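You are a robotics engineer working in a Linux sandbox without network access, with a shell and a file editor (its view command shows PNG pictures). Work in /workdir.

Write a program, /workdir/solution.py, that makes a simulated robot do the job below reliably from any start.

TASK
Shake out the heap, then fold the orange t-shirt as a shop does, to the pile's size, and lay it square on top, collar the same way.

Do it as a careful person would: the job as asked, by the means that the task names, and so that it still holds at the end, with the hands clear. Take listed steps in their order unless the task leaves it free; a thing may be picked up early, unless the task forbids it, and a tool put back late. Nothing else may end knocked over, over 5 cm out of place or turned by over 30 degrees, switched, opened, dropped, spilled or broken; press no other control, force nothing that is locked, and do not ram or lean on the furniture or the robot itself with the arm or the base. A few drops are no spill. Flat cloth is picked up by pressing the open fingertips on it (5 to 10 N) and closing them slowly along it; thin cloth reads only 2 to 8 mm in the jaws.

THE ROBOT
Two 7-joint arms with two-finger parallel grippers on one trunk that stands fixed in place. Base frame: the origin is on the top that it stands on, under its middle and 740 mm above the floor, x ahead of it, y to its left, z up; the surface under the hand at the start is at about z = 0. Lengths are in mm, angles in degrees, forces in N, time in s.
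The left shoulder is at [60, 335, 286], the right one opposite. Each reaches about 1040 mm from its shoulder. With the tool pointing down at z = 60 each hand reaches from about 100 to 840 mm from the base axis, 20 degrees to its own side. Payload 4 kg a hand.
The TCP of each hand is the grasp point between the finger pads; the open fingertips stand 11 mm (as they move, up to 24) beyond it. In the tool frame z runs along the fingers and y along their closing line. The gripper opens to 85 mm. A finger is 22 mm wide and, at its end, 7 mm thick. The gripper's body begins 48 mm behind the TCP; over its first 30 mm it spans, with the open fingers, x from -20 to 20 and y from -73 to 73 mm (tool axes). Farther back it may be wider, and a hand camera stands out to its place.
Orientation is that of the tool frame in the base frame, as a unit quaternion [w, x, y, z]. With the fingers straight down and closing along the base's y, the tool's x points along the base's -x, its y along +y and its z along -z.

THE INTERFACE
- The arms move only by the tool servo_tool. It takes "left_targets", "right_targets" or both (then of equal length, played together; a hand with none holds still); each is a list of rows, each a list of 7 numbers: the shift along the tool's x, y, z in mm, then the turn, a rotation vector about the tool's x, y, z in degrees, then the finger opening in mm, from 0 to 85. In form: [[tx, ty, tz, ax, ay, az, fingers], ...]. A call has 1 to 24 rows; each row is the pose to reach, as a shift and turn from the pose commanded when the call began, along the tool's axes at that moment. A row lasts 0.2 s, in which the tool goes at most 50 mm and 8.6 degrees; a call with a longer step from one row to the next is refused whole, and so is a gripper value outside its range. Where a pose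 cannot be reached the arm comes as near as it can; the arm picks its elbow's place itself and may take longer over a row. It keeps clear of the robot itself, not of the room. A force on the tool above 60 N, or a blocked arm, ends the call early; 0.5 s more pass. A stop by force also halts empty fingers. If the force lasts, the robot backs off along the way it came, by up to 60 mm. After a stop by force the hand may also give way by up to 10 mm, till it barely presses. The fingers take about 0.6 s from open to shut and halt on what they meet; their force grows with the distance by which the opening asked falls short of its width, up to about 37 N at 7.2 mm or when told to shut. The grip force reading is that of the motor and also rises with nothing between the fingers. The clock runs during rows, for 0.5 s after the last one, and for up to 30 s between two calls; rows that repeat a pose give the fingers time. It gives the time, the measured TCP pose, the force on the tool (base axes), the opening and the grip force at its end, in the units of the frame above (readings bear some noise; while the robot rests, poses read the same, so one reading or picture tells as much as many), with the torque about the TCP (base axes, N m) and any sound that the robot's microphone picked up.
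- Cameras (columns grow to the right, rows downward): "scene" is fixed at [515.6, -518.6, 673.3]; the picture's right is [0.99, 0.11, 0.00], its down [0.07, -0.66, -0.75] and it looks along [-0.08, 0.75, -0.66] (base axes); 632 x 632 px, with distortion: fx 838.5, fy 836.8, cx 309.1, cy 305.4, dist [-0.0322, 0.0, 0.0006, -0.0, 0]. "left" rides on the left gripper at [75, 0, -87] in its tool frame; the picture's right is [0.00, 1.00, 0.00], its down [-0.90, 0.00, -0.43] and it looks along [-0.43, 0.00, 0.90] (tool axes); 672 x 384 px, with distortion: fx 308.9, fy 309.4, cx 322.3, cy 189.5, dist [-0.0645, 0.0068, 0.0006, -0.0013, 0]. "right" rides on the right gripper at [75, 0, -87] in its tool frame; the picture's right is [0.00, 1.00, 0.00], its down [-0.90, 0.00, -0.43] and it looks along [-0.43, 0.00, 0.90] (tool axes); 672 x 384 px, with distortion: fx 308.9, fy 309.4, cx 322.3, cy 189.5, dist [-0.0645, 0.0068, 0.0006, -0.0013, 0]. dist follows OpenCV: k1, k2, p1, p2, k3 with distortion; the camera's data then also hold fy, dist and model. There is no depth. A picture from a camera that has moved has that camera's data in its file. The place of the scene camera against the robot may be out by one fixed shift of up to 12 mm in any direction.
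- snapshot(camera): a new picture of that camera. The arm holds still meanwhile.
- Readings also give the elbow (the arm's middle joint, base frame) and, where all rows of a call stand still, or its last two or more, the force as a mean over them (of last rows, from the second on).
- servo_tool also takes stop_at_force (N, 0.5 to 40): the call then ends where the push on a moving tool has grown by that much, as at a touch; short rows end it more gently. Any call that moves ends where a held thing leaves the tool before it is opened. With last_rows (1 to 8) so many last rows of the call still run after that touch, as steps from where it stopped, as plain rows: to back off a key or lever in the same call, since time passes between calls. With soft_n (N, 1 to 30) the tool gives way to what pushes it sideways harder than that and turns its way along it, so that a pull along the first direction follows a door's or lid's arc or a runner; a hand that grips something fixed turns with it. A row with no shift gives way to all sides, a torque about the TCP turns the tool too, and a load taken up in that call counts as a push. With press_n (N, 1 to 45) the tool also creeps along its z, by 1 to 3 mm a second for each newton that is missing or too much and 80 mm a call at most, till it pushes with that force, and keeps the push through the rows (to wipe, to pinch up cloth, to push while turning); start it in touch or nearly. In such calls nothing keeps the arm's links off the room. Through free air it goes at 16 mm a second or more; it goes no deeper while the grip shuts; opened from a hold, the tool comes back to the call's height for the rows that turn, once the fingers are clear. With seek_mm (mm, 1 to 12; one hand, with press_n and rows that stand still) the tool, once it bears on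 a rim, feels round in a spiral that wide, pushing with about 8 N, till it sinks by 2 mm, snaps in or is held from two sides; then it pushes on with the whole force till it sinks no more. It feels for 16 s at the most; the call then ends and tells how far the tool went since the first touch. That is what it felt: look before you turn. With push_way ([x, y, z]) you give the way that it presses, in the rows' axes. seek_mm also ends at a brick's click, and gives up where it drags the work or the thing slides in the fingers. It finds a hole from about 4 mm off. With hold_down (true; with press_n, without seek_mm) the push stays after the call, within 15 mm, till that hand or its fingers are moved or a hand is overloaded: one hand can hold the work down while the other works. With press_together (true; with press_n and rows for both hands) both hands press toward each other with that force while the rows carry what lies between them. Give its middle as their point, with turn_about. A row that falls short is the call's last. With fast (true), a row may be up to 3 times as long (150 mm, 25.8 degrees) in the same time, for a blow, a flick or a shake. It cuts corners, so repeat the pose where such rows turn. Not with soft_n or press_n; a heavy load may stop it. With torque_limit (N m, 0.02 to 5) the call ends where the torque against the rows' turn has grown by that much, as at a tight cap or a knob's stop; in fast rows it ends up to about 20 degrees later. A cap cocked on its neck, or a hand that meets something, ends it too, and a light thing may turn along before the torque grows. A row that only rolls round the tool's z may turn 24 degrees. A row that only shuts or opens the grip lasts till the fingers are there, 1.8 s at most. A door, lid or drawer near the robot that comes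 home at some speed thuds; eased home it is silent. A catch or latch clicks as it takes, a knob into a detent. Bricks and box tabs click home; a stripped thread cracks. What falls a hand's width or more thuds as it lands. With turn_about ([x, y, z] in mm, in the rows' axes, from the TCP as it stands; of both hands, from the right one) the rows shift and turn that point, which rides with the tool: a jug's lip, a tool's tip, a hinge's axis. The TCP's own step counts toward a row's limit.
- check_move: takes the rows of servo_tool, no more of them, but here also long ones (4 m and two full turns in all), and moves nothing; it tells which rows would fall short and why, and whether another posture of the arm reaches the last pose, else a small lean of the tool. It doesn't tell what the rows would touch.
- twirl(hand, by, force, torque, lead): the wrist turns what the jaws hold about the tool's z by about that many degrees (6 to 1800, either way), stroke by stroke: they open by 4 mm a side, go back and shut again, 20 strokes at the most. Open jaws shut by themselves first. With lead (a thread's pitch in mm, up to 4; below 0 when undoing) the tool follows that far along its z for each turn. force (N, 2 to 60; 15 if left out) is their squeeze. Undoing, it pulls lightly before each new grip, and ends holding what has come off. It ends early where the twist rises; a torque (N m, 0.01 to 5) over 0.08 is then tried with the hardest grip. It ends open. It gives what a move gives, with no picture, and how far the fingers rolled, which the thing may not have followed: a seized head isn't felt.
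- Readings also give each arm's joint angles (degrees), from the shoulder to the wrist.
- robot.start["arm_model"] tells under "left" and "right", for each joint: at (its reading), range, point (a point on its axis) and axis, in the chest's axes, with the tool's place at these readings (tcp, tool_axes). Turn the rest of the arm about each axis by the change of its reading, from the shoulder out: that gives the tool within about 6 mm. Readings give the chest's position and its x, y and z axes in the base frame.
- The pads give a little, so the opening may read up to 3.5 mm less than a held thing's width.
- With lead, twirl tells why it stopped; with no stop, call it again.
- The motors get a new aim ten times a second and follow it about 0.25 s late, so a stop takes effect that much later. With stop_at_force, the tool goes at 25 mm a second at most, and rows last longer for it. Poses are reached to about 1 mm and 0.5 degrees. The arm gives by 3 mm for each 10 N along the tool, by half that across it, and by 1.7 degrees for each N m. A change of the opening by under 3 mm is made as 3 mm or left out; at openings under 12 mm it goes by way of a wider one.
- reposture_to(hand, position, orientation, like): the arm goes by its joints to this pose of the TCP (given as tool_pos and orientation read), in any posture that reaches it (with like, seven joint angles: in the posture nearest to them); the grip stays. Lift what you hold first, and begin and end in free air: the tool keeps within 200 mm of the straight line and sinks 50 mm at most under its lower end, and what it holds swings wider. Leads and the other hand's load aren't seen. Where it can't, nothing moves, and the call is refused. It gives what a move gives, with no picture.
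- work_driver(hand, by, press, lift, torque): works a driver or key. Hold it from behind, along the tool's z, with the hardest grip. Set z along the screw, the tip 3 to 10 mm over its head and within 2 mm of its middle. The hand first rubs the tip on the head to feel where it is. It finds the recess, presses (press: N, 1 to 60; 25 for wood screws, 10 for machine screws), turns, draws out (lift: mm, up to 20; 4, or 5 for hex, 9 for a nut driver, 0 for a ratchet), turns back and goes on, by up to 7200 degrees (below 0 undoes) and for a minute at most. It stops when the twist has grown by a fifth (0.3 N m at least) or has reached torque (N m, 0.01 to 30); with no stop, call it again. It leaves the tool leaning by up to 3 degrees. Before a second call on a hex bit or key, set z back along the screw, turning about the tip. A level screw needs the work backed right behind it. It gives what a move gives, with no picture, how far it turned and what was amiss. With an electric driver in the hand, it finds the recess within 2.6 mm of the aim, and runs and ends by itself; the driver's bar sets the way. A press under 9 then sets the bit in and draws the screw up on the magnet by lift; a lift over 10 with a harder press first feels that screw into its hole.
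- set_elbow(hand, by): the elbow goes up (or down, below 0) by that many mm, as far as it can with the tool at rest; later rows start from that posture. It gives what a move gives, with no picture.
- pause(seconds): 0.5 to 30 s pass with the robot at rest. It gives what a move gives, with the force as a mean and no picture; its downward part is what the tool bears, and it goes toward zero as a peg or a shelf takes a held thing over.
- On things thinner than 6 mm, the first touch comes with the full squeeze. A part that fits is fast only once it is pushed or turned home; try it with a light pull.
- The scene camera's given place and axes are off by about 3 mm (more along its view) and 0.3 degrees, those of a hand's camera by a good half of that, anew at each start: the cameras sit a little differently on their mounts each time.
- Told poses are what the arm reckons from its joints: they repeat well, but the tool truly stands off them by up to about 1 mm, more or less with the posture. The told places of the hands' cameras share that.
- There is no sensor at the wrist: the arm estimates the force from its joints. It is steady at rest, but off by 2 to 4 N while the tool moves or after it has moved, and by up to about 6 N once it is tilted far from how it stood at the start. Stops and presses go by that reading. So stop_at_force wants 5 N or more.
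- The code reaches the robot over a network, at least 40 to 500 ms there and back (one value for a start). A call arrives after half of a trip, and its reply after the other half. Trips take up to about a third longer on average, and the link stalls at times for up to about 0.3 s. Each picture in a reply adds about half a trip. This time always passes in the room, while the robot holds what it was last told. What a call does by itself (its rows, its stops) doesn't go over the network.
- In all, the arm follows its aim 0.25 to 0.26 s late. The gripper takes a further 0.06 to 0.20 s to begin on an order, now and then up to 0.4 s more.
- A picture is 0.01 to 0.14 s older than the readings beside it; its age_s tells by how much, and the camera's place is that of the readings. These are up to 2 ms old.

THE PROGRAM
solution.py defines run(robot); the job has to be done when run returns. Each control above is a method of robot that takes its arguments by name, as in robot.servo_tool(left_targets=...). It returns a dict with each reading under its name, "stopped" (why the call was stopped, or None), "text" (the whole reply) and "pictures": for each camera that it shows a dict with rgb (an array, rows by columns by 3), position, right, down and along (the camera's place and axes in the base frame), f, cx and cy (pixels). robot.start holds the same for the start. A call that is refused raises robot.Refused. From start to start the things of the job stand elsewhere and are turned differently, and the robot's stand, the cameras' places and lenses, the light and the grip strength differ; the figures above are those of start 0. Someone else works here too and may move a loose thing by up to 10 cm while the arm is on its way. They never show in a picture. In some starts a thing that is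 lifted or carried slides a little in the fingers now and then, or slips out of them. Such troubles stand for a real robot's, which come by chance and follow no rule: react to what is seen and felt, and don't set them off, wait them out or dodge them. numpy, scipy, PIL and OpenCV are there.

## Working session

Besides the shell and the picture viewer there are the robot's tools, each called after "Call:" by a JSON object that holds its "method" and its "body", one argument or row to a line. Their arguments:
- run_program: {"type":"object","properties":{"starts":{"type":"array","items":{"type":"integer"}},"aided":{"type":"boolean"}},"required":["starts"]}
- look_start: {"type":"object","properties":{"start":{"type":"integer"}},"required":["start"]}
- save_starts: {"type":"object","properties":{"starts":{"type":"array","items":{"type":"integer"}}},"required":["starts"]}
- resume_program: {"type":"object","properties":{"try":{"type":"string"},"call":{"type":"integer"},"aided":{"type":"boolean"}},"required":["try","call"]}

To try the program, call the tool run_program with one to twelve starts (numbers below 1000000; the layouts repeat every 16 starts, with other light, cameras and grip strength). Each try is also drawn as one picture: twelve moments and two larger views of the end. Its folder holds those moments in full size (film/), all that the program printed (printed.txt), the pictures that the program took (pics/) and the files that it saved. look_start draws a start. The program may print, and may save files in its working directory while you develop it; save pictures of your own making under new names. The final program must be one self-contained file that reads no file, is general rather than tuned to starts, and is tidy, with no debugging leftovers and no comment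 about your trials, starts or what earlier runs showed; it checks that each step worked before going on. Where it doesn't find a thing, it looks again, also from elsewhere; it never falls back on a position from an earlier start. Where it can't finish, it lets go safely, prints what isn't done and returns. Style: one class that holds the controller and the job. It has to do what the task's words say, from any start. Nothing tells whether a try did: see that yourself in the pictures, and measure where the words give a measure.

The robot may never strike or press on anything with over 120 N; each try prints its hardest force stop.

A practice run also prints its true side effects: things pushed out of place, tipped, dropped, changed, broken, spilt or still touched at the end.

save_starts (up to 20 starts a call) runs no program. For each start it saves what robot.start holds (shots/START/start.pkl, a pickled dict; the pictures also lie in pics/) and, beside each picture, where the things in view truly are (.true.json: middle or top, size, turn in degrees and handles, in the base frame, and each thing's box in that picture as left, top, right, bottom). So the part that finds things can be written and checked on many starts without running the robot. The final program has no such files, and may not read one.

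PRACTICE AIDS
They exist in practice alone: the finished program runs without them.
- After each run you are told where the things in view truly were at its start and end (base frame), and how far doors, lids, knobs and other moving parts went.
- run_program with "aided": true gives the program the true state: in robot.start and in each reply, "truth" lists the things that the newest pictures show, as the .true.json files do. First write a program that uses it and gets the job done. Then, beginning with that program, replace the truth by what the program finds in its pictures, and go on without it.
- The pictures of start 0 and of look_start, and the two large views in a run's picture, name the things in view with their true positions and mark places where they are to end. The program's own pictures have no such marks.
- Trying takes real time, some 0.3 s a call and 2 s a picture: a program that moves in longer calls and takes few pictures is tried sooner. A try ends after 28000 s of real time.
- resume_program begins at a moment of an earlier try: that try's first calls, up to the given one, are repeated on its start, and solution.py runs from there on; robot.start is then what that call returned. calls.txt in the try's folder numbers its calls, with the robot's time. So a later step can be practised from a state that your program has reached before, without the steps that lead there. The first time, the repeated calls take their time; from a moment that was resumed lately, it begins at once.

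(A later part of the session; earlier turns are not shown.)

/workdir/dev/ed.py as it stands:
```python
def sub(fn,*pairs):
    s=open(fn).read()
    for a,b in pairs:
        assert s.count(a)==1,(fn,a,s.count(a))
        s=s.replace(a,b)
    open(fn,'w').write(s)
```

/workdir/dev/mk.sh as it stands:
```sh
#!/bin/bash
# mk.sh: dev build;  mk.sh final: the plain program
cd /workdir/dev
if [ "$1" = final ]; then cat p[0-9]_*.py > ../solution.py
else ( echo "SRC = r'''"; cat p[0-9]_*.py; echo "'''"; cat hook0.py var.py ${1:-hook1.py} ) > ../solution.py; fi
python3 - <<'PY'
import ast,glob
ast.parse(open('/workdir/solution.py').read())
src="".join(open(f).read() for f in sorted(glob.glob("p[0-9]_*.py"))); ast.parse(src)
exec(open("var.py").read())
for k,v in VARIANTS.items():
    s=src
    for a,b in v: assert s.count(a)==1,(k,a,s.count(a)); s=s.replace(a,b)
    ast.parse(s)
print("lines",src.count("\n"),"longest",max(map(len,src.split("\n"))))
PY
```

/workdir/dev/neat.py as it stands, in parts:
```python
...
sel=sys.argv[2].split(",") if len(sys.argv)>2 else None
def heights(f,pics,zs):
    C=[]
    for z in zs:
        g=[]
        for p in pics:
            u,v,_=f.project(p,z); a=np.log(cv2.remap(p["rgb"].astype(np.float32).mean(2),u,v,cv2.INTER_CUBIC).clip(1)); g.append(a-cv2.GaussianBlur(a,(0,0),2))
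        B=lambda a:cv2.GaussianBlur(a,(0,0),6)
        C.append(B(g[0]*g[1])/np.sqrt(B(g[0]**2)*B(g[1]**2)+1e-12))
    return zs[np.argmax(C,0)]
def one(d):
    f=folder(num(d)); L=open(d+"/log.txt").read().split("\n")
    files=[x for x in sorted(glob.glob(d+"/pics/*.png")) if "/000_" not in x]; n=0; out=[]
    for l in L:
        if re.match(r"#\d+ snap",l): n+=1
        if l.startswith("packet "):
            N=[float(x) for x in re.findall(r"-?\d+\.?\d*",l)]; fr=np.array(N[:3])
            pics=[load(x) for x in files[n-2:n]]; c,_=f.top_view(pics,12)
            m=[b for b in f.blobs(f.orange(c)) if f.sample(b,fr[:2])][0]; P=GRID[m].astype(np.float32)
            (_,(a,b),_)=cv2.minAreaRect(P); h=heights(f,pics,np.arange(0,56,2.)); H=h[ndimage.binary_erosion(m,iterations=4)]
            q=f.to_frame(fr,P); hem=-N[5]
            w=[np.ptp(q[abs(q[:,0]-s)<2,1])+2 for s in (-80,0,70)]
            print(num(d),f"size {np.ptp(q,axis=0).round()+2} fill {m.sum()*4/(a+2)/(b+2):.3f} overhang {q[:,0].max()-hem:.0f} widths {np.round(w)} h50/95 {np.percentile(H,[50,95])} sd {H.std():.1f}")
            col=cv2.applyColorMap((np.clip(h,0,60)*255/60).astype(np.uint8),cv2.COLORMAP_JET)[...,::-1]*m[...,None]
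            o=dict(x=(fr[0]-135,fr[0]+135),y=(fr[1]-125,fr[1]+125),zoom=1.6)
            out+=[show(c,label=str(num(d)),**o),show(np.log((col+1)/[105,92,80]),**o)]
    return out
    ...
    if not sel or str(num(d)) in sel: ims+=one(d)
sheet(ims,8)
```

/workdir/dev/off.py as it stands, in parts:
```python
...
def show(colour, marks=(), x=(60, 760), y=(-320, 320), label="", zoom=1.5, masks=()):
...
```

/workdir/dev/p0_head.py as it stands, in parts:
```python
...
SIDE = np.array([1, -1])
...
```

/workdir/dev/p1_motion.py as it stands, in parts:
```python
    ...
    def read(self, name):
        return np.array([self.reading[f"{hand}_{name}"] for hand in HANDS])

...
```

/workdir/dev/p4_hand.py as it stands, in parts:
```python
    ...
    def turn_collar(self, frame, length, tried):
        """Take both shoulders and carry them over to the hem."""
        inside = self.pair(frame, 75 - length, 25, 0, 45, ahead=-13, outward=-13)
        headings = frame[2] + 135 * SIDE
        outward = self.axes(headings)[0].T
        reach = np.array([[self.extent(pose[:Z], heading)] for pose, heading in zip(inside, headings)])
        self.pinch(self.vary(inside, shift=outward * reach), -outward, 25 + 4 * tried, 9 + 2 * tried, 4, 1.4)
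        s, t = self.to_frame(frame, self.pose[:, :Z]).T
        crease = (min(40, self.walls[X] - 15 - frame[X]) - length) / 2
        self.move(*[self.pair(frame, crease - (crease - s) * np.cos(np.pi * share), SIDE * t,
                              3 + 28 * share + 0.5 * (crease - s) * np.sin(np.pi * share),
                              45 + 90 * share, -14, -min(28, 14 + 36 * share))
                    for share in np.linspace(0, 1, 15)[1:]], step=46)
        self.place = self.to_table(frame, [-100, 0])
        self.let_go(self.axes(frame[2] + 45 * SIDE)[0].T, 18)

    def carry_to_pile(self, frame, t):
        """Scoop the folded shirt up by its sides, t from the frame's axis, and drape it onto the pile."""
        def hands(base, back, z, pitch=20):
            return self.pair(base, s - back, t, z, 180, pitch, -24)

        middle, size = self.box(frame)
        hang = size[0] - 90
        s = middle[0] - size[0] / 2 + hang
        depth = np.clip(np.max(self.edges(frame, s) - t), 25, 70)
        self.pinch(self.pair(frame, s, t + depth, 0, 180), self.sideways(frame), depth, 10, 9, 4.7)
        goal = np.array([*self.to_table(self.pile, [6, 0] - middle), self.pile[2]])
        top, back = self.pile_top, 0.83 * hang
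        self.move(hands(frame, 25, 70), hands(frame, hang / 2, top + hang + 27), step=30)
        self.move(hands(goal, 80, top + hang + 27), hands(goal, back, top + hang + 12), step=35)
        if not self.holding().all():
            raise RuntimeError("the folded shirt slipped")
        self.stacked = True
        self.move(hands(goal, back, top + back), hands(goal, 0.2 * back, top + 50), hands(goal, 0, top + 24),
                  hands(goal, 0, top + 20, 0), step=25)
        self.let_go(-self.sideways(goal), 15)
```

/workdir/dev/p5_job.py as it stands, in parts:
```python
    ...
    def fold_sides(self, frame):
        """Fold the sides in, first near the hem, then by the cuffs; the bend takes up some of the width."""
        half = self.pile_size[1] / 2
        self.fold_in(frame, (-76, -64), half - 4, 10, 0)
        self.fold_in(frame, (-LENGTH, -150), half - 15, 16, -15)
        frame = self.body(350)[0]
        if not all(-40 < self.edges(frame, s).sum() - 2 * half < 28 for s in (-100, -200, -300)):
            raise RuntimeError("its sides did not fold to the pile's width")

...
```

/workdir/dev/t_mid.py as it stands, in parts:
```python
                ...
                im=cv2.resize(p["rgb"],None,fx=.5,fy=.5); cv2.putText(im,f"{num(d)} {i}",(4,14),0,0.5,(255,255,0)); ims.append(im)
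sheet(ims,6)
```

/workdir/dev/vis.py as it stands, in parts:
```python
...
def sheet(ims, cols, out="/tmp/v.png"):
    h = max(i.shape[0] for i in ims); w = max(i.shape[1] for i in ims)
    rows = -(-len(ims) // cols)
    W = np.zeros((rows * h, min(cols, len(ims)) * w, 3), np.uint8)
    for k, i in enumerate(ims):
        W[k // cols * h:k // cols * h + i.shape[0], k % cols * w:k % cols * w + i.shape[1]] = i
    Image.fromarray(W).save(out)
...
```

View /tmp/v.png

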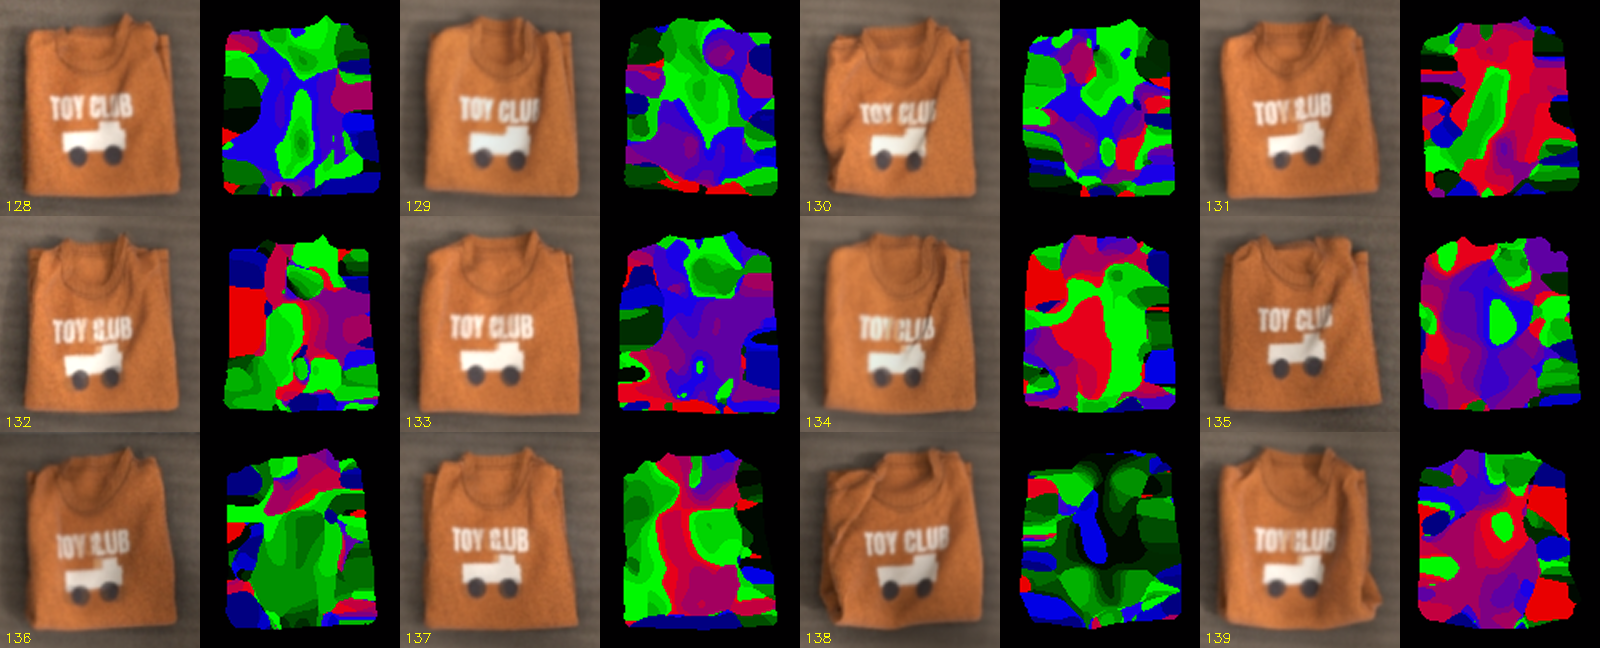

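```bash
cd /workdir/dev; python - <<'EOF'
from ed import sub
sub("p4_hand.py",("size[0] - 90","size[0] - 85"),("min(40, self.walls","min(34, self.walls"),("np.cos(np.pi * share), SIDE * t,","np.cos(np.pi * share), SIDE * t + 4 * share,"))
sub("p5_job.py",("half - 4, 10, 0","half, 10, 0"),("half - 15, 16, -15","half - 15, 16, -30"))
import re
s=open("neat.py").read()
s=s[:s.index("def heights")]+s[s.index("def one"):]
s=s.replace("; h=heights(f,pics,np.arange(0,56,2.)); H=h[ndimage.binary_erosion(m,iterations=4)]","").replace(" h50/95 {np.percentile(H,[50,95])} sd {H.std():.1f}","")
s=re.sub(r" +col=cv2.*\n","",s).replace(",show(np.log((col+1)/[105,92,80]),**o)","").replace("zoom=1.6","zoom=2").replace("sheet(ims,8)","sheet(ims,6)")
open("neat.py","w").write(s)
EOF
cat > var.py <<'EOF'
A = ("16, -30", "16, -45")
B = ("t + 4 * share", "t + 10 * share")
VARIANTS = {140: [], 141: [A], 142: [B], 143: [A, B], 144: [], 145: [A], 146: [B], 147: [A, B], 152: [], 153: [A], 154: [B], 155: [A, B]}
EOF
bash mk.sh
```

```text
lines 770 longest 117
```

Call:
{"method": "run_program", "body": {
  "starts": [140,141,142,143,144,145,146,147,152,153,154,155],
  "aided": true
}}

```text
start 140: the program ran to its end; ended at 196 s after 86 calls; force stops 0; side effects: none; picture: runs/019_start140/film.png
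truly, at the start (base frame, mm): orange t-shirt middle [536.0, -18.0, 32.0], its own corners (two of the hem, then the upper outer ends) [[458.0, -32.0, 1.0], [529.0, -16.0, 1.0], [597.0, -111.0, 1.0], [472.0, 52.0, 1.0]], the middle of its top edge [622.0, -31.0, 5.0], 21% lying open; yellow plug middle [436.0, 226.0, 6.0], turned -179.0 degrees; folded orange t-shirt middle [342.0, -460.0, 31.0], turned -100.0 degrees; yellow plug middle [394.0, 226.0, 6.0], turned -1.0 degrees; blue plug middle [361.0, 226.0, 6.0], turned -179.0 degrees; folded orange t-shirt middle [352.0, -463.0, 10.0], turned -103.0 degrees; blue plug middle [319.0, 226.0, 6.0], turned -1.0 degrees; yellow lead middle [415.0, 308.0, 3.0]; blue lead middle [340.0, 308.0, 3.0]
truly, at the end (base frame, mm): orange t-shirt middle [335.0, -458.0, 56.0], its own corners (two of the hem, then the upper outer ends) [[424.0, -434.0, 48.0], [421.0, -498.0, 47.0], [338.0, -471.0, 52.0], [358.0, -480.0, 49.0]], the middle of its top edge [454.0, -485.0, 42.0], 29% lying open

start 141: the program ran to its end; ended at 201 s after 87 calls; force stops 0; side effects: none; picture: runs/019_start141/film.png
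truly, at the start (base frame, mm): orange t-shirt middle [574.0, 130.0, 32.0], its own corners (two of the hem, then the upper outer ends) [[494.0, 134.0, 1.0], [568.0, 134.0, 1.0], [613.0, 26.0, 1.0], [527.0, 213.0, 1.0]], the middle of its top edge [655.0, 99.0, 5.0], 21% lying open; folded orange t-shirt middle [433.0, -255.0, 31.0], turned -55.0 degrees; folded orange t-shirt middle [438.0, -249.0, 10.0], turned -57.0 degrees; yellow plug middle [444.0, 426.0, 6.0], turned -1.0 degrees; blue plug middle [411.0, 426.0, 6.0], turned -179.0 degrees; yellow plug middle [486.0, 426.0, 6.0], turned -179.0 degrees; blue plug middle [369.0, 426.0, 6.0], turned -1.0 degrees; black plug middle [336.0, 426.0, 6.0], turned -179.0 degrees; black plug middle [294.0, 426.0, 6.0], turned -1.0 degrees; yellow lead middle [465.0, 508.0, 3.0]; blue lead middle [390.0, 508.0, 3.0]; red plug middle [261.0, 426.0, 6.0], turned -179.0 degrees; black lead middle [315.0, 508.0, 3.0]; red lead middle [240.0, 508.0, 3.0]
truly, at the end (base frame, mm): orange t-shirt middle [433.0, -256.0, 55.0], its own corners (two of the hem, then the upper outer ends) [[484.0, -171.0, 45.0], [527.0, -226.0, 54.0], [427.0, -233.0, 57.0], [494.0, -252.0, 56.0]], the middle of its top edge [525.0, -193.0, 44.0], 26% lying open; folded orange t-shirt middle [433.0, -255.0, 31.0], turned -55.0 degrees; folded orange t-shirt middle [438.0, -249.0, 10.0], turned -57.0 degrees

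start 142: the program ran to its end; ended at 185 s after 83 calls; force stops 0; side effects: none; picture: runs/019_start142/film.png
truly, at the start (base frame, mm): orange t-shirt middle [513.0, -9.0, 32.0], its own corners (two of the hem, then the upper outer ends) [[434.0, -1.0, 1.0], [507.0, -5.0, 1.0], [546.0, -115.0, 1.0], [471.0, 76.0, 1.0]], the middle of its top edge [593.0, -45.0, 5.0], 21% lying open; yellow plug middle [436.0, 276.0, 6.0], turned -179.0 degrees; yellow plug middle [394.0, 276.0, 6.0], turned -1.0 degrees; blue plug middle [361.0, 276.0, 6.0], turned -179.0 degrees; yellow lead middle [415.0, 358.0, 3.0]; blue plug middle [319.0, 276.0, 6.0], turned -1.0 degrees; blue lead middle [340.0, 358.0, 3.0]; black plug middle [286.0, 276.0, 6.0], turned -179.0 degrees; folded orange t-shirt middle [368.0, -376.0, 31.0], turned -105.0 degrees; folded orange t-shirt middle [378.0, -375.0, 10.0], turned -107.0 degrees
truly, at the end (base frame, mm): orange t-shirt middle [365.0, -373.0, 55.0], its own corners (two of the hem, then the upper outer ends) [[460.0, -371.0, 48.0], [440.0, -429.0, 53.0], [372.0, -370.0, 47.0], [401.0, -401.0, 55.0]], the middle of its top edge [478.0, -399.0, 43.0], 28% lying open

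start 143: the program ran to its end; ended at 189 s after 103 calls; force stops 0; side effects: none; picture: runs/019_start143/film.png
truly, at the start (base frame, mm): orange t-shirt middle [545.0, 68.0, 32.0], its own corners (two of the hem, then the upper outer ends) [[473.0, 34.0, 1.0], [538.0, 69.0, 1.0], [628.0, -6.0, 1.0], [465.0, 119.0, 1.0]], the middle of its top edge [632.0, 78.0, 5.0], 21% lying open; folded orange t-shirt middle [384.0, -376.0, 31.0], turned -118.0 degrees; folded orange t-shirt middle [393.0, -373.0, 10.0], turned -121.0 degrees; blue plug middle [361.0, 276.0, 6.0], turned -179.0 degrees; yellow plug middle [394.0, 276.0, 6.0], turned -1.0 degrees; blue plug middle [319.0, 276.0, 6.0], turned -1.0 degrees; black plug middle [286.0, 276.0, 6.0], turned -179.0 degrees; yellow plug middle [436.0, 276.0, 6.0], turned -179.0 degrees; black plug middle [244.0, 276.0, 6.0], turned -1.0 degrees; red plug middle [211.0, 276.0, 6.0], turned -179.0 degrees; blue lead middle [340.0, 358.0, 3.0]; yellow lead middle [415.0, 358.0, 3.0]; black lead middle [265.0, 358.0, 3.0]
truly, at the end (base frame, mm): orange t-shirt middle [382.0, -375.0, 56.0], its own corners (two of the hem, then the upper outer ends) [[470.0, -394.0, 48.0], [432.0, -445.0, 47.0], [411.0, -359.0, 51.0], [426.0, -406.0, 55.0]], the middle of its top edge [485.0, -433.0, 43.0], 26% lying open; folded orange t-shirt middle [384.0, -376.0, 31.0], turned -118.0 degrees; folded orange t-shirt middle [393.0, -373.0, 10.0], turned -121.0 degrees
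The shirt is not shaken out, folded or stacked: right hand out of reach, approached as far as the arm can.

start 144: the program ran to its end; ended at 177 s after 87 calls; force stops 0; side effects: none; picture: runs/019_start144/film.png
truly, at the start (base frame, mm): orange t-shirt middle [576.0, -36.0, 32.0], its own corners (two of the hem, then the upper outer ends) [[497.0, -30.0, 1.0], [570.0, -32.0, 1.0], [611.0, -141.0, 1.0], [532.0, 48.0, 1.0]], the middle of its top edge [656.0, -70.0, 5.0], 21% lying open; yellow plug middle [436.0, 276.0, 6.0], turned -179.0 degrees; yellow plug middle [394.0, 276.0, 6.0], turned -1.0 degrees; blue plug middle [361.0, 276.0, 6.0], turned -179.0 degrees; blue plug middle [319.0, 276.0, 6.0], turned -1.0 degrees; black plug middle [286.0, 276.0, 6.0], turned -179.0 degrees; yellow lead middle [415.0, 358.0, 3.0]; folded orange t-shirt middle [269.0, -360.0, 31.0], turned -57.0 degrees; blue lead middle [340.0, 358.0, 3.0]; folded orange t-shirt middle [274.0, -355.0, 10.0], turned -60.0 degrees; black lead middle [265.0, 358.0, 3.0]
truly, at the end (base frame, mm): orange t-shirt middle [265.0, -363.0, 56.0], its own corners (two of the hem, then the upper outer ends) [[324.0, -284.0, 46.0], [360.0, -337.0, 55.0], [255.0, -371.0, 46.0], [299.0, -347.0, 48.0]], the middle of its top edge [361.0, -293.0, 42.0], 29% lying open; folded orange t-shirt middle [274.0, -355.0, 10.0], turned -60.0 degrees

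start 145: the program ran to its end; ended at 176 s after 86 calls; force stops 0; side effects: none; picture: runs/019_start145/film.png
truly, at the start (base frame, mm): orange t-shirt middle [531.0, -15.0, 32.0], its own corners (two of the hem, then the upper outer ends) [[452.0, -10.0, 1.0], [525.0, -11.0, 1.0], [568.0, -119.0, 1.0], [486.0, 68.0, 1.0]], the middle of its top edge [612.0, -47.0, 5.0], 21% lying open; folded orange t-shirt middle [360.0, -370.0, 31.0], turned -71.0 degrees; folded orange t-shirt middle [369.0, -360.0, 10.0], turned -73.0 degrees; yellow plug middle [394.0, 276.0, 6.0], turned -1.0 degrees; yellow plug middle [436.0, 276.0, 6.0], turned -179.0 degrees; blue plug middle [361.0, 276.0, 6.0], turned -179.0 degrees; blue plug middle [319.0, 276.0, 6.0], turned -1.0 degrees; black plug middle [286.0, 276.0, 6.0], turned -179.0 degrees; yellow lead middle [415.0, 358.0, 3.0]; blue lead middle [340.0, 358.0, 3.0]; black plug middle [244.0, 276.0, 6.0], turned -1.0 degrees; black lead middle [265.0, 358.0, 3.0]; red plug middle [169.0, 276.0, 6.0], turned -1.0 degrees; red lead middle [190.0, 358.0, 3.0]
truly, at the end (base frame, mm): orange t-shirt middle [357.0, -374.0, 57.0], its own corners (two of the hem, then the upper outer ends) [[434.0, -296.0, 46.0], [440.0, -390.0, 47.0], [353.0, -350.0, 55.0], [411.0, -370.0, 51.0]], the middle of its top edge [472.0, -344.0, 43.0], 27% lying open; folded orange t-shirt middle [360.0, -370.0, 31.0], turned -71.0 degrees; folded orange t-shirt middle [369.0, -360.0, 10.0], turned -73.0 degrees

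start 146: the program ran to its end; ended at 197 s after 84 calls; force stops 0; side effects: none; picture: runs/019_start146/film.png
truly, at the start (base frame, mm): orange t-shirt middle [597.0, 95.0, 32.0], its own corners (two of the hem, then the upper outer ends) [[520.0, 117.0, 1.0], [592.0, 100.0, 1.0], [611.0, -15.0, 1.0], [570.0, 186.0, 1.0]], the middle of its top edge [669.0, 46.0, 5.0], 21% lying open; yellow plug middle [486.0, 326.0, 6.0], turned -179.0 degrees; yellow plug middle [444.0, 326.0, 6.0], turned -1.0 degrees; blue plug middle [411.0, 326.0, 6.0], turned -179.0 degrees; folded orange t-shirt middle [346.0, -325.0, 31.0], turned -81.0 degrees; blue plug middle [369.0, 326.0, 6.0], turned -1.0 degrees; folded orange t-shirt middle [357.0, -314.0, 10.0], turned -84.0 degrees; black plug middle [336.0, 326.0, 6.0], turned -179.0 degrees; yellow lead middle [465.0, 408.0, 3.0]; blue lead middle [390.0, 408.0, 3.0]; black plug middle [294.0, 326.0, 6.0], turned -1.0 degrees; black lead middle [315.0, 408.0, 3.0]; red plug middle [261.0, 326.0, 6.0], turned -179.0 degrees; red plug middle [219.0, 326.0, 6.0], turned -1.0 degrees; red lead middle [240.0, 408.0, 3.0]
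truly, at the end (base frame, mm): orange t-shirt middle [341.0, -320.0, 56.0], its own corners (two of the hem, then the upper outer ends) [[425.0, -270.0, 48.0], [431.0, -344.0, 47.0], [332.0, -311.0, 46.0], [374.0, -344.0, 54.0]], the middle of its top edge [453.0, -308.0, 43.0], 27% lying open; folded orange t-shirt middle [346.0, -325.0, 31.0], turned -81.0 degrees

start 147: the program ran to its end; ended at 362 s after 172 calls; force stops 0; side effects: none; picture: runs/019_start147/film.png
truly, at the start (base frame, mm): orange t-shirt middle [562.0, -39.0, 32.0], its own corners (two of the hem, then the upper outer ends) [[483.0, -28.0, 1.0], [556.0, -35.0, 1.0], [590.0, -146.0, 1.0], [523.0, 47.0, 1.0]], the middle of its top edge [640.0, -78.0, 5.0], 21% lying open; yellow plug middle [436.0, 276.0, 6.0], turned -179.0 degrees; yellow plug middle [394.0, 276.0, 6.0], turned -1.0 degrees; folded orange t-shirt middle [427.0, -438.0, 31.0], turned -86.0 degrees; blue plug middle [361.0, 276.0, 6.0], turned -179.0 degrees; blue plug middle [319.0, 276.0, 6.0], turned -1.0 degrees; folded orange t-shirt middle [439.0, -431.0, 10.0], turned -88.0 degrees; black plug middle [286.0, 276.0, 6.0], turned -179.0 degrees; yellow lead middle [415.0, 358.0, 3.0]; blue lead middle [340.0, 358.0, 3.0]; black plug middle [244.0, 276.0, 6.0], turned -1.0 degrees; red plug middle [211.0, 276.0, 6.0], turned -179.0 degrees; black lead middle [265.0, 358.0, 3.0]
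truly, at the end (base frame, mm): orange t-shirt middle [354.0, -3.0, 9.0], its own corners (two of the hem, then the upper outer ends) [[571.0, 18.0, 7.0], [552.0, -73.0, 6.0], [251.0, 56.0, 17.0], [210.0, -20.0, 6.0]], the middle of its top edge [160.0, 13.0, 2.0], 47% lying open; red plug middle [211.0, 276.0, 6.0], turned -179.0 degrees; black plug middle [244.0, 276.0, 6.0], turned -1.0 degrees; red plug middle [169.0, 276.0, 6.0], turned -1.0 degrees; black plug middle [286.0, 276.0, 6.0], turned -179.0 degrees; blue plug middle [319.0, 276.0, 6.0], turned -1.0 degrees; blue plug middle [361.0, 276.0, 6.0], turned -179.0 degrees; yellow plug middle [394.0, 276.0, 6.0], turned -1.0 degrees; red lead middle [190.0, 358.0, 3.0]; black lead middle [265.0, 358.0, 3.0]; yellow plug middle [436.0, 276.0, 6.0], turned -179.0 degrees; blue lead middle [340.0, 358.0, 3.0]; yellow lead middle [415.0, 358.0, 3.0]
The shirt is not shaken out, folded or stacked: stopped in row 2 (left hand): the arm was blocked (upper arm on something outside); the commanded pose is now the measured one.

start 152: the program ran to its end; ended at 207 s after 88 calls; force stops 0; side effects: none; picture: runs/019_start152/film.png
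truly, at the start (base frame, mm): orange t-shirt middle [470.0, 251.0, 32.0], its own corners (two of the hem, then the upper outer ends) [[393.0, 229.0, 1.0], [463.0, 253.0, 1.0], [540.0, 165.0, 1.0], [399.0, 314.0, 1.0]], the middle of its top edge [557.0, 247.0, 5.0], 20% lying open; yellow plug middle [336.0, 476.0, 6.0], turned -179.0 degrees; yellow plug middle [294.0, 476.0, 6.0], turned -1.0 degrees; yellow lead middle [315.0, 558.0, 3.0]; blue plug middle [261.0, 476.0, 6.0], turned -179.0 degrees; folded orange t-shirt middle [310.0, -152.0, 31.0], turned -110.0 degrees; blue plug middle [219.0, 476.0, 6.0], turned -1.0 degrees; folded orange t-shirt middle [319.0, -149.0, 10.0], turned -113.0 degrees; blue lead middle [240.0, 558.0, 3.0]; black plug middle [186.0, 476.0, 6.0], turned -179.0 degrees; black plug middle [144.0, 476.0, 6.0], turned -1.0 degrees; black lead middle [165.0, 558.0, 3.0]; red plug middle [111.0, 476.0, 6.0], turned -179.0 degrees
truly, at the end (base frame, mm): orange t-shirt middle [304.0, -148.0, 57.0], its own corners (two of the hem, then the upper outer ends) [[399.0, -149.0, 45.0], [370.0, -199.0, 46.0], [301.0, -138.0, 46.0], [338.0, -179.0, 55.0]], the middle of its top edge [415.0, -186.0, 43.0], 26% lying open; folded orange t-shirt middle [310.0, -152.0, 31.0], turned -110.0 degrees; folded orange t-shirt middle [319.0, -149.0, 10.0], turned -113.0 degrees

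start 153: the program ran to its end; ended at 382 s after 154 calls; force stops 0; side effects: none; picture: runs/019_start153/film.png
truly, at the start (base frame, mm): orange t-shirt middle [544.0, 249.0, 32.0], its own corners (two of the hem, then the upper outer ends) [[465.0, 254.0, 1.0], [538.0, 253.0, 1.0], [581.0, 144.0, 1.0], [499.0, 332.0, 1.0]], the middle of its top edge [625.0, 216.0, 5.0], 21% lying open; folded orange t-shirt middle [396.0, -211.0, 31.0], turned -121.0 degrees; blue plug middle [361.0, 476.0, 6.0], turned -179.0 degrees; yellow plug middle [394.0, 476.0, 6.0], turned -1.0 degrees; blue plug middle [319.0, 476.0, 6.0], turned -1.0 degrees; yellow plug middle [436.0, 476.0, 6.0], turned -179.0 degrees; folded orange t-shirt middle [404.0, -208.0, 10.0], turned -123.0 degrees; black plug middle [286.0, 476.0, 6.0], turned -179.0 degrees; black plug middle [244.0, 476.0, 6.0], turned -1.0 degrees; red plug middle [211.0, 476.0, 6.0], turned -179.0 degrees; red plug middle [169.0, 476.0, 6.0], turned -1.0 degrees; blue lead middle [340.0, 558.0, 3.0]; yellow lead middle [415.0, 558.0, 3.0]
truly, at the end (base frame, mm): orange t-shirt middle [392.0, -208.0, 56.0], its own corners (two of the hem, then the upper outer ends) [[483.0, -235.0, 50.0], [445.0, -273.0, 47.0], [374.0, -211.0, 54.0], [416.0, -197.0, 58.0]], the middle of its top edge [495.0, -265.0, 43.0], 30% lying open; folded orange t-shirt middle [396.0, -211.0, 31.0], turned -121.0 degrees

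start 154: the program ran to its end; ended at 205 s after 86 calls; force stops 0; side effects: none; picture: runs/019_start154/film.png
truly, at the start (base frame, mm): orange t-shirt middle [466.0, 149.0, 32.0], its own corners (two of the hem, then the upper outer ends) [[389.0, 168.0, 1.0], [461.0, 154.0, 1.0], [485.0, 40.0, 1.0], [436.0, 239.0, 1.0]], the middle of its top edge [540.0, 103.0, 5.0], 21% lying open; yellow plug middle [386.0, 426.0, 6.0], turned -179.0 degrees; yellow plug middle [344.0, 426.0, 6.0], turned -1.0 degrees; blue plug middle [311.0, 426.0, 6.0], turned -179.0 degrees; folded orange t-shirt middle [331.0, -203.0, 31.0], turned -73.0 degrees; yellow lead middle [365.0, 508.0, 3.0]; folded orange t-shirt middle [341.0, -192.0, 10.0], turned -76.0 degrees; blue lead middle [290.0, 508.0, 3.0]
truly, at the end (base frame, mm): orange t-shirt middle [327.0, -201.0, 55.0], its own corners (two of the hem, then the upper outer ends) [[392.0, -140.0, 44.0], [423.0, -235.0, 58.0], [319.0, -187.0, 46.0], [350.0, -167.0, 57.0]], the middle of its top edge [442.0, -173.0, 42.0], 28% lying open; folded orange t-shirt middle [331.0, -203.0, 31.0], turned -73.0 degrees

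start 155: the program ran to its end; ended at 182 s after 87 calls; force stops 0; side effects: none; picture: runs/019_start155/film.png
truly, at the start (base frame, mm): orange t-shirt middle [603.0, -19.0, 32.0], its own corners (two of the hem, then the upper outer ends) [[531.0, -52.0, 1.0], [596.0, -18.0, 1.0], [686.0, -93.0, 1.0], [524.0, 33.0, 1.0]], the middle of its top edge [690.0, -10.0, 5.0], 20% lying open; yellow plug middle [444.0, 226.0, 6.0], turned -1.0 degrees; blue plug middle [411.0, 226.0, 6.0], turned -179.0 degrees; yellow plug middle [486.0, 226.0, 6.0], turned -179.0 degrees; blue plug middle [369.0, 226.0, 6.0], turned -1.0 degrees; black plug middle [336.0, 226.0, 6.0], turned -179.0 degrees; black plug middle [294.0, 226.0, 6.0], turned -1.0 degrees; yellow lead middle [465.0, 308.0, 3.0]; blue lead middle [390.0, 308.0, 3.0]; folded orange t-shirt middle [463.0, -404.0, 31.0], turned -95.0 degrees; red plug middle [261.0, 226.0, 6.0], turned -179.0 degrees; black lead middle [315.0, 308.0, 3.0]; folded orange t-shirt middle [473.0, -406.0, 10.0], turned -98.0 degrees
truly, at the end (base frame, mm): orange t-shirt middle [461.0, -404.0, 56.0], its own corners (two of the hem, then the upper outer ends) [[546.0, -376.0, 50.0], [545.0, -447.0, 48.0], [465.0, -369.0, 50.0], [512.0, -437.0, 59.0]], the middle of its top edge [568.0, -425.0, 47.0], 25% lying open; folded orange t-shirt middle [463.0, -404.0, 31.0], turned -95.0 degrees; folded orange t-shirt middle [473.0, -406.0, 10.0], turned -98.0 degrees
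```

```bash
cd /workdir/dev; python rep.py 019 | grep -v '^ *$' | cut -c1-230; python neat.py 019; cp /tmp/v.png /tmp/a.png; python stage.py 019 strip 14;  python -c "
import cv2,numpy as np
a,b=cv2.imread('/tmp/a.png'),cv2.imread('/tmp/v.png'); W=max(a.shape[1],b.shape[1])
cv2.imwrite('/tmp/v.png',np.vstack([np.pad(x,((0,0),(0,W-x.shape[1]),(0,0))) for x in (b,a)]))"
```

```text
140 e h open 432x305 f f f f strip 162,168,178,180,178 | packet 224x208 top 44 w9.6/7.5 | final 14,6,-6,-7 neck 115,-5 top 40 <DONE>
141 e h open 435x308 f f f f strip 142,152,160,160,162 | packet 216x196 top 43 w7.0/8.6 | final 5,5,1,-3 neck 111,-2 top 41 <DONE>
142 e h open 438x306 f f f f strip 170,176,174,170,174 | packet 220x205 top 40 w6.8/7.5 | final 11,4,2,-3 neck 112,6 top 43 <DONE>
143 e h open 439x312 f f f f strip 159,165,168,168,177 | packet 221x198 top 44 w8.1/6.3 
     #83 check_stack/look_at_pile/hover STOP right : row 5 (row 5: joint 6, 7 at its end (1 is at the shoulder); short by 10.0 mm and 5.0 degrees)
     #85 check_stack/look_at_pile/hover STOP right : row 1 (row 1: joint 6, 7 at its end (1 is at the shoulder); short by 12.0 mm and 6.0 degrees)
     <Starting over: right hand out of reach, approached as far as the arm c> 
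     #87 put_down/put_down STOP right : row 1 (row 1: joint 6, 7 at its end (1 is at the shoulder); short by 8.0 mm and 0.0 degrees)
     #88 spread_by_tip/spread_by_tip/pinch STOP right : row 1 (row 1: joint 6, 7 at its end (1 is at the shoulder); short by 54.0 mm and 9.0 degrees)
     <Interrupted: right hand out of reach, approached as far as the arm can> 
     #90 attempt/put_down/put_down STOP right : row 3 (row 3: joint 6, 7 at its end (1 is at the shoulder); short by 19.0 mm and 0.0 degrees)
     #91 find_shirt/look/hover STOP right : row 2 (row 2: joint 6, 7 at its end (1 is at the shoulder); short by 35.0 mm and 5.0 degrees)
     #93 find_shirt/look/hover STOP right : row 1 (row 1: joint 6, 7 at its end (1 is at the shoulder); short by 11.0 mm and 2.0 degrees)
     <Starting over: right hand out of reach, approached as far as the arm c> 
     #95 put_down/put_down STOP right : row 1 (row 1: joint 6, 7 at its end (1 is at the shoulder); short by 8.0 mm and 0.0 degrees)
     #96 spread_by_tip/spread_by_tip/pinch STOP right : row 1 (row 1: joint 6, 7 at its end (1 is at the shoulder); short by 59.0 mm and 6.0 degrees)
     <Interrupted: right hand out of reach, approached as far as the arm can> 
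     #98 attempt/put_down/put_down STOP right : row 3 (row 3: joint 6, 7 at its end (1 is at the shoulder); short by 21.0 mm and 0.0 degrees)
     #99 find_shirt/look/hover STOP right : row 2 (row 2: joint 6, 7 at its end (1 is at the shoulder); short by 74.0 mm and 10.0 degrees)
     #101 find_shirt/look/hover STOP right : row 1 (row 1: joint 6, 7 at its end (1 is at the shoulder); short by 23.0 mm and 3.0 degrees)
     <Starting over: right hand out of reach, approached as far as the arm c> 
     #103 put_down/put_down STOP right : row 1 (row 1: joint 6, 7 at its end (1 is at the shoulder); short by 8.0 mm and 0.0 degrees)
144 e h open 438x308 f f f f strip 168,172,178,174,172 | packet 220x203 top 45 w6.8/6.0 | final 18,7,2,-2 neck 114,6 top 42 <DONE>
145 e h open 439x306 f f f f strip 158,158,166,178,180 | packet 217x199 top 47 w7.2/7.5 | final 8,7,-0,2 neck 114,-12 top 44 <DONE>
146 e h open 436x302 f f f f strip 160,170,168,171,169 | packet 217x190 top 43 w7.6/7.6 | final 9,2,2,-5 neck 108,0 top 43 <DONE>
147 e h open 441x310 f f f f strip 128,134,152,158,169 <Starting over: its sides did not fold to the pile's width> e e h h h open 440x311 f f f f strip 137,148,161,165,172 
     #159 fold_half/attempt/turn_collar STOP stopped in row 8 (left hand): the arm was blocked (upper arm on something outside)
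     <Interrupted: stopped in row 8 (left hand): the arm was blocked (upper > 
     #161 attempt/put_down/put_down STOP stopped in row 4 (left hand): the arm was blocked (upper arm on something outside)
     #162 find_shirt/look/hover STOP stopped in row 1 (left hand): the arm was blocked (upper arm on something outside)
     #163 fold_half/find_shirt/look/hover/ease_arms STOP stopped (left hand): the arm was blocked (upper arm on something outside)
     #165 find_shirt/look/hover STOP stopped in row 2 (left hand): the arm was blocked (upper arm on something outside)
     <Starting over: stopped in row 2 (left hand): the arm was blocked (uppe> 
     #167 put_down/put_down STOP stopped in row 2 (left hand): the arm was blocked (upper arm on something outside)
     #168 find_shirt/look/hover STOP stopped in row 2 (left hand): the arm was blocked (upper arm on something outside)
     #169 shake_out/find_shirt/look/hover/ease_arms STOP stopped (left hand): the arm was blocked (upper arm on something outside)
     #170 find_shirt/look/hover STOP stopped in row 2 (left hand): the arm was blocked (upper arm on something outside)
     <Starting over: stopped in row 2 (left hand): the arm was blocked (uppe> 
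     #172 put_down/put_down STOP stopped in row 3 (left hand): the arm was blocked (upper arm on something outside)
152 e h open 425x307 f f f f strip 162,160,158,160,162 | packet 225x184 top 41 w7.6/7.6 | final 4,4,-4,-3 neck 110,4 top 47 <DONE>
153 e 
     #21 spread/spread_by_ends/shake_and_lay STOP stopped in row 2 (left hand): the held thing left the tool
     <Interrupted: stopped in row 2 (left hand): the held thing left the too> e e e e h open 436x309 f f f f f strip 157,168,180,184,178 | packet 225x207 top 45 w7.9/7.3 | final 20,7,1,-1 neck 113,5 top 42 <DONE>
154 e h open 440x306 f f f f strip 174,174,172,170,170 | packet 223x199 top 42 w7.7/7.7 | final 13,7,2,1 neck 115,-4 top 45 <DONE>
155 e h open 435x311 f f f f strip 154,156,164,166,168 | packet 219x186 top 50 w8.1/8.4 | final 4,3,1,-2 neck 106,-12 top 47 <DONE>
140 size [224. 210.] fill 0.904 overhang 28 widths [198. 206. 200.]
141 size [216. 198.] fill 0.904 overhang 11 widths [184. 192. 182.]
142 size [221. 207.] fill 0.898 overhang 21 widths [194. 202. 200.]
143 size [221. 199.] fill 0.912 overhang 22 widths [182. 188. 186.]
144 size [222. 205.] fill 0.902 overhang 19 widths [194. 200. 196.]
145 size [216. 201.] fill 0.902 overhang 19 widths [182. 198. 188.]
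146 size [218. 192.] fill 0.901 overhang 13 widths [182. 190. 182.]
152 size [223. 187.] fill 0.897 overhang 23 widths [182. 184. 174.]
153 size [225. 209.] fill 0.886 overhang 24 widths [202. 198. 194.]
154 size [224. 201.] fill 0.909 overhang 25 widths [192. 192. 186.]
155 size [219. 188.] fill 0.903 overhang 16 widths [176. 176. 180.]
```

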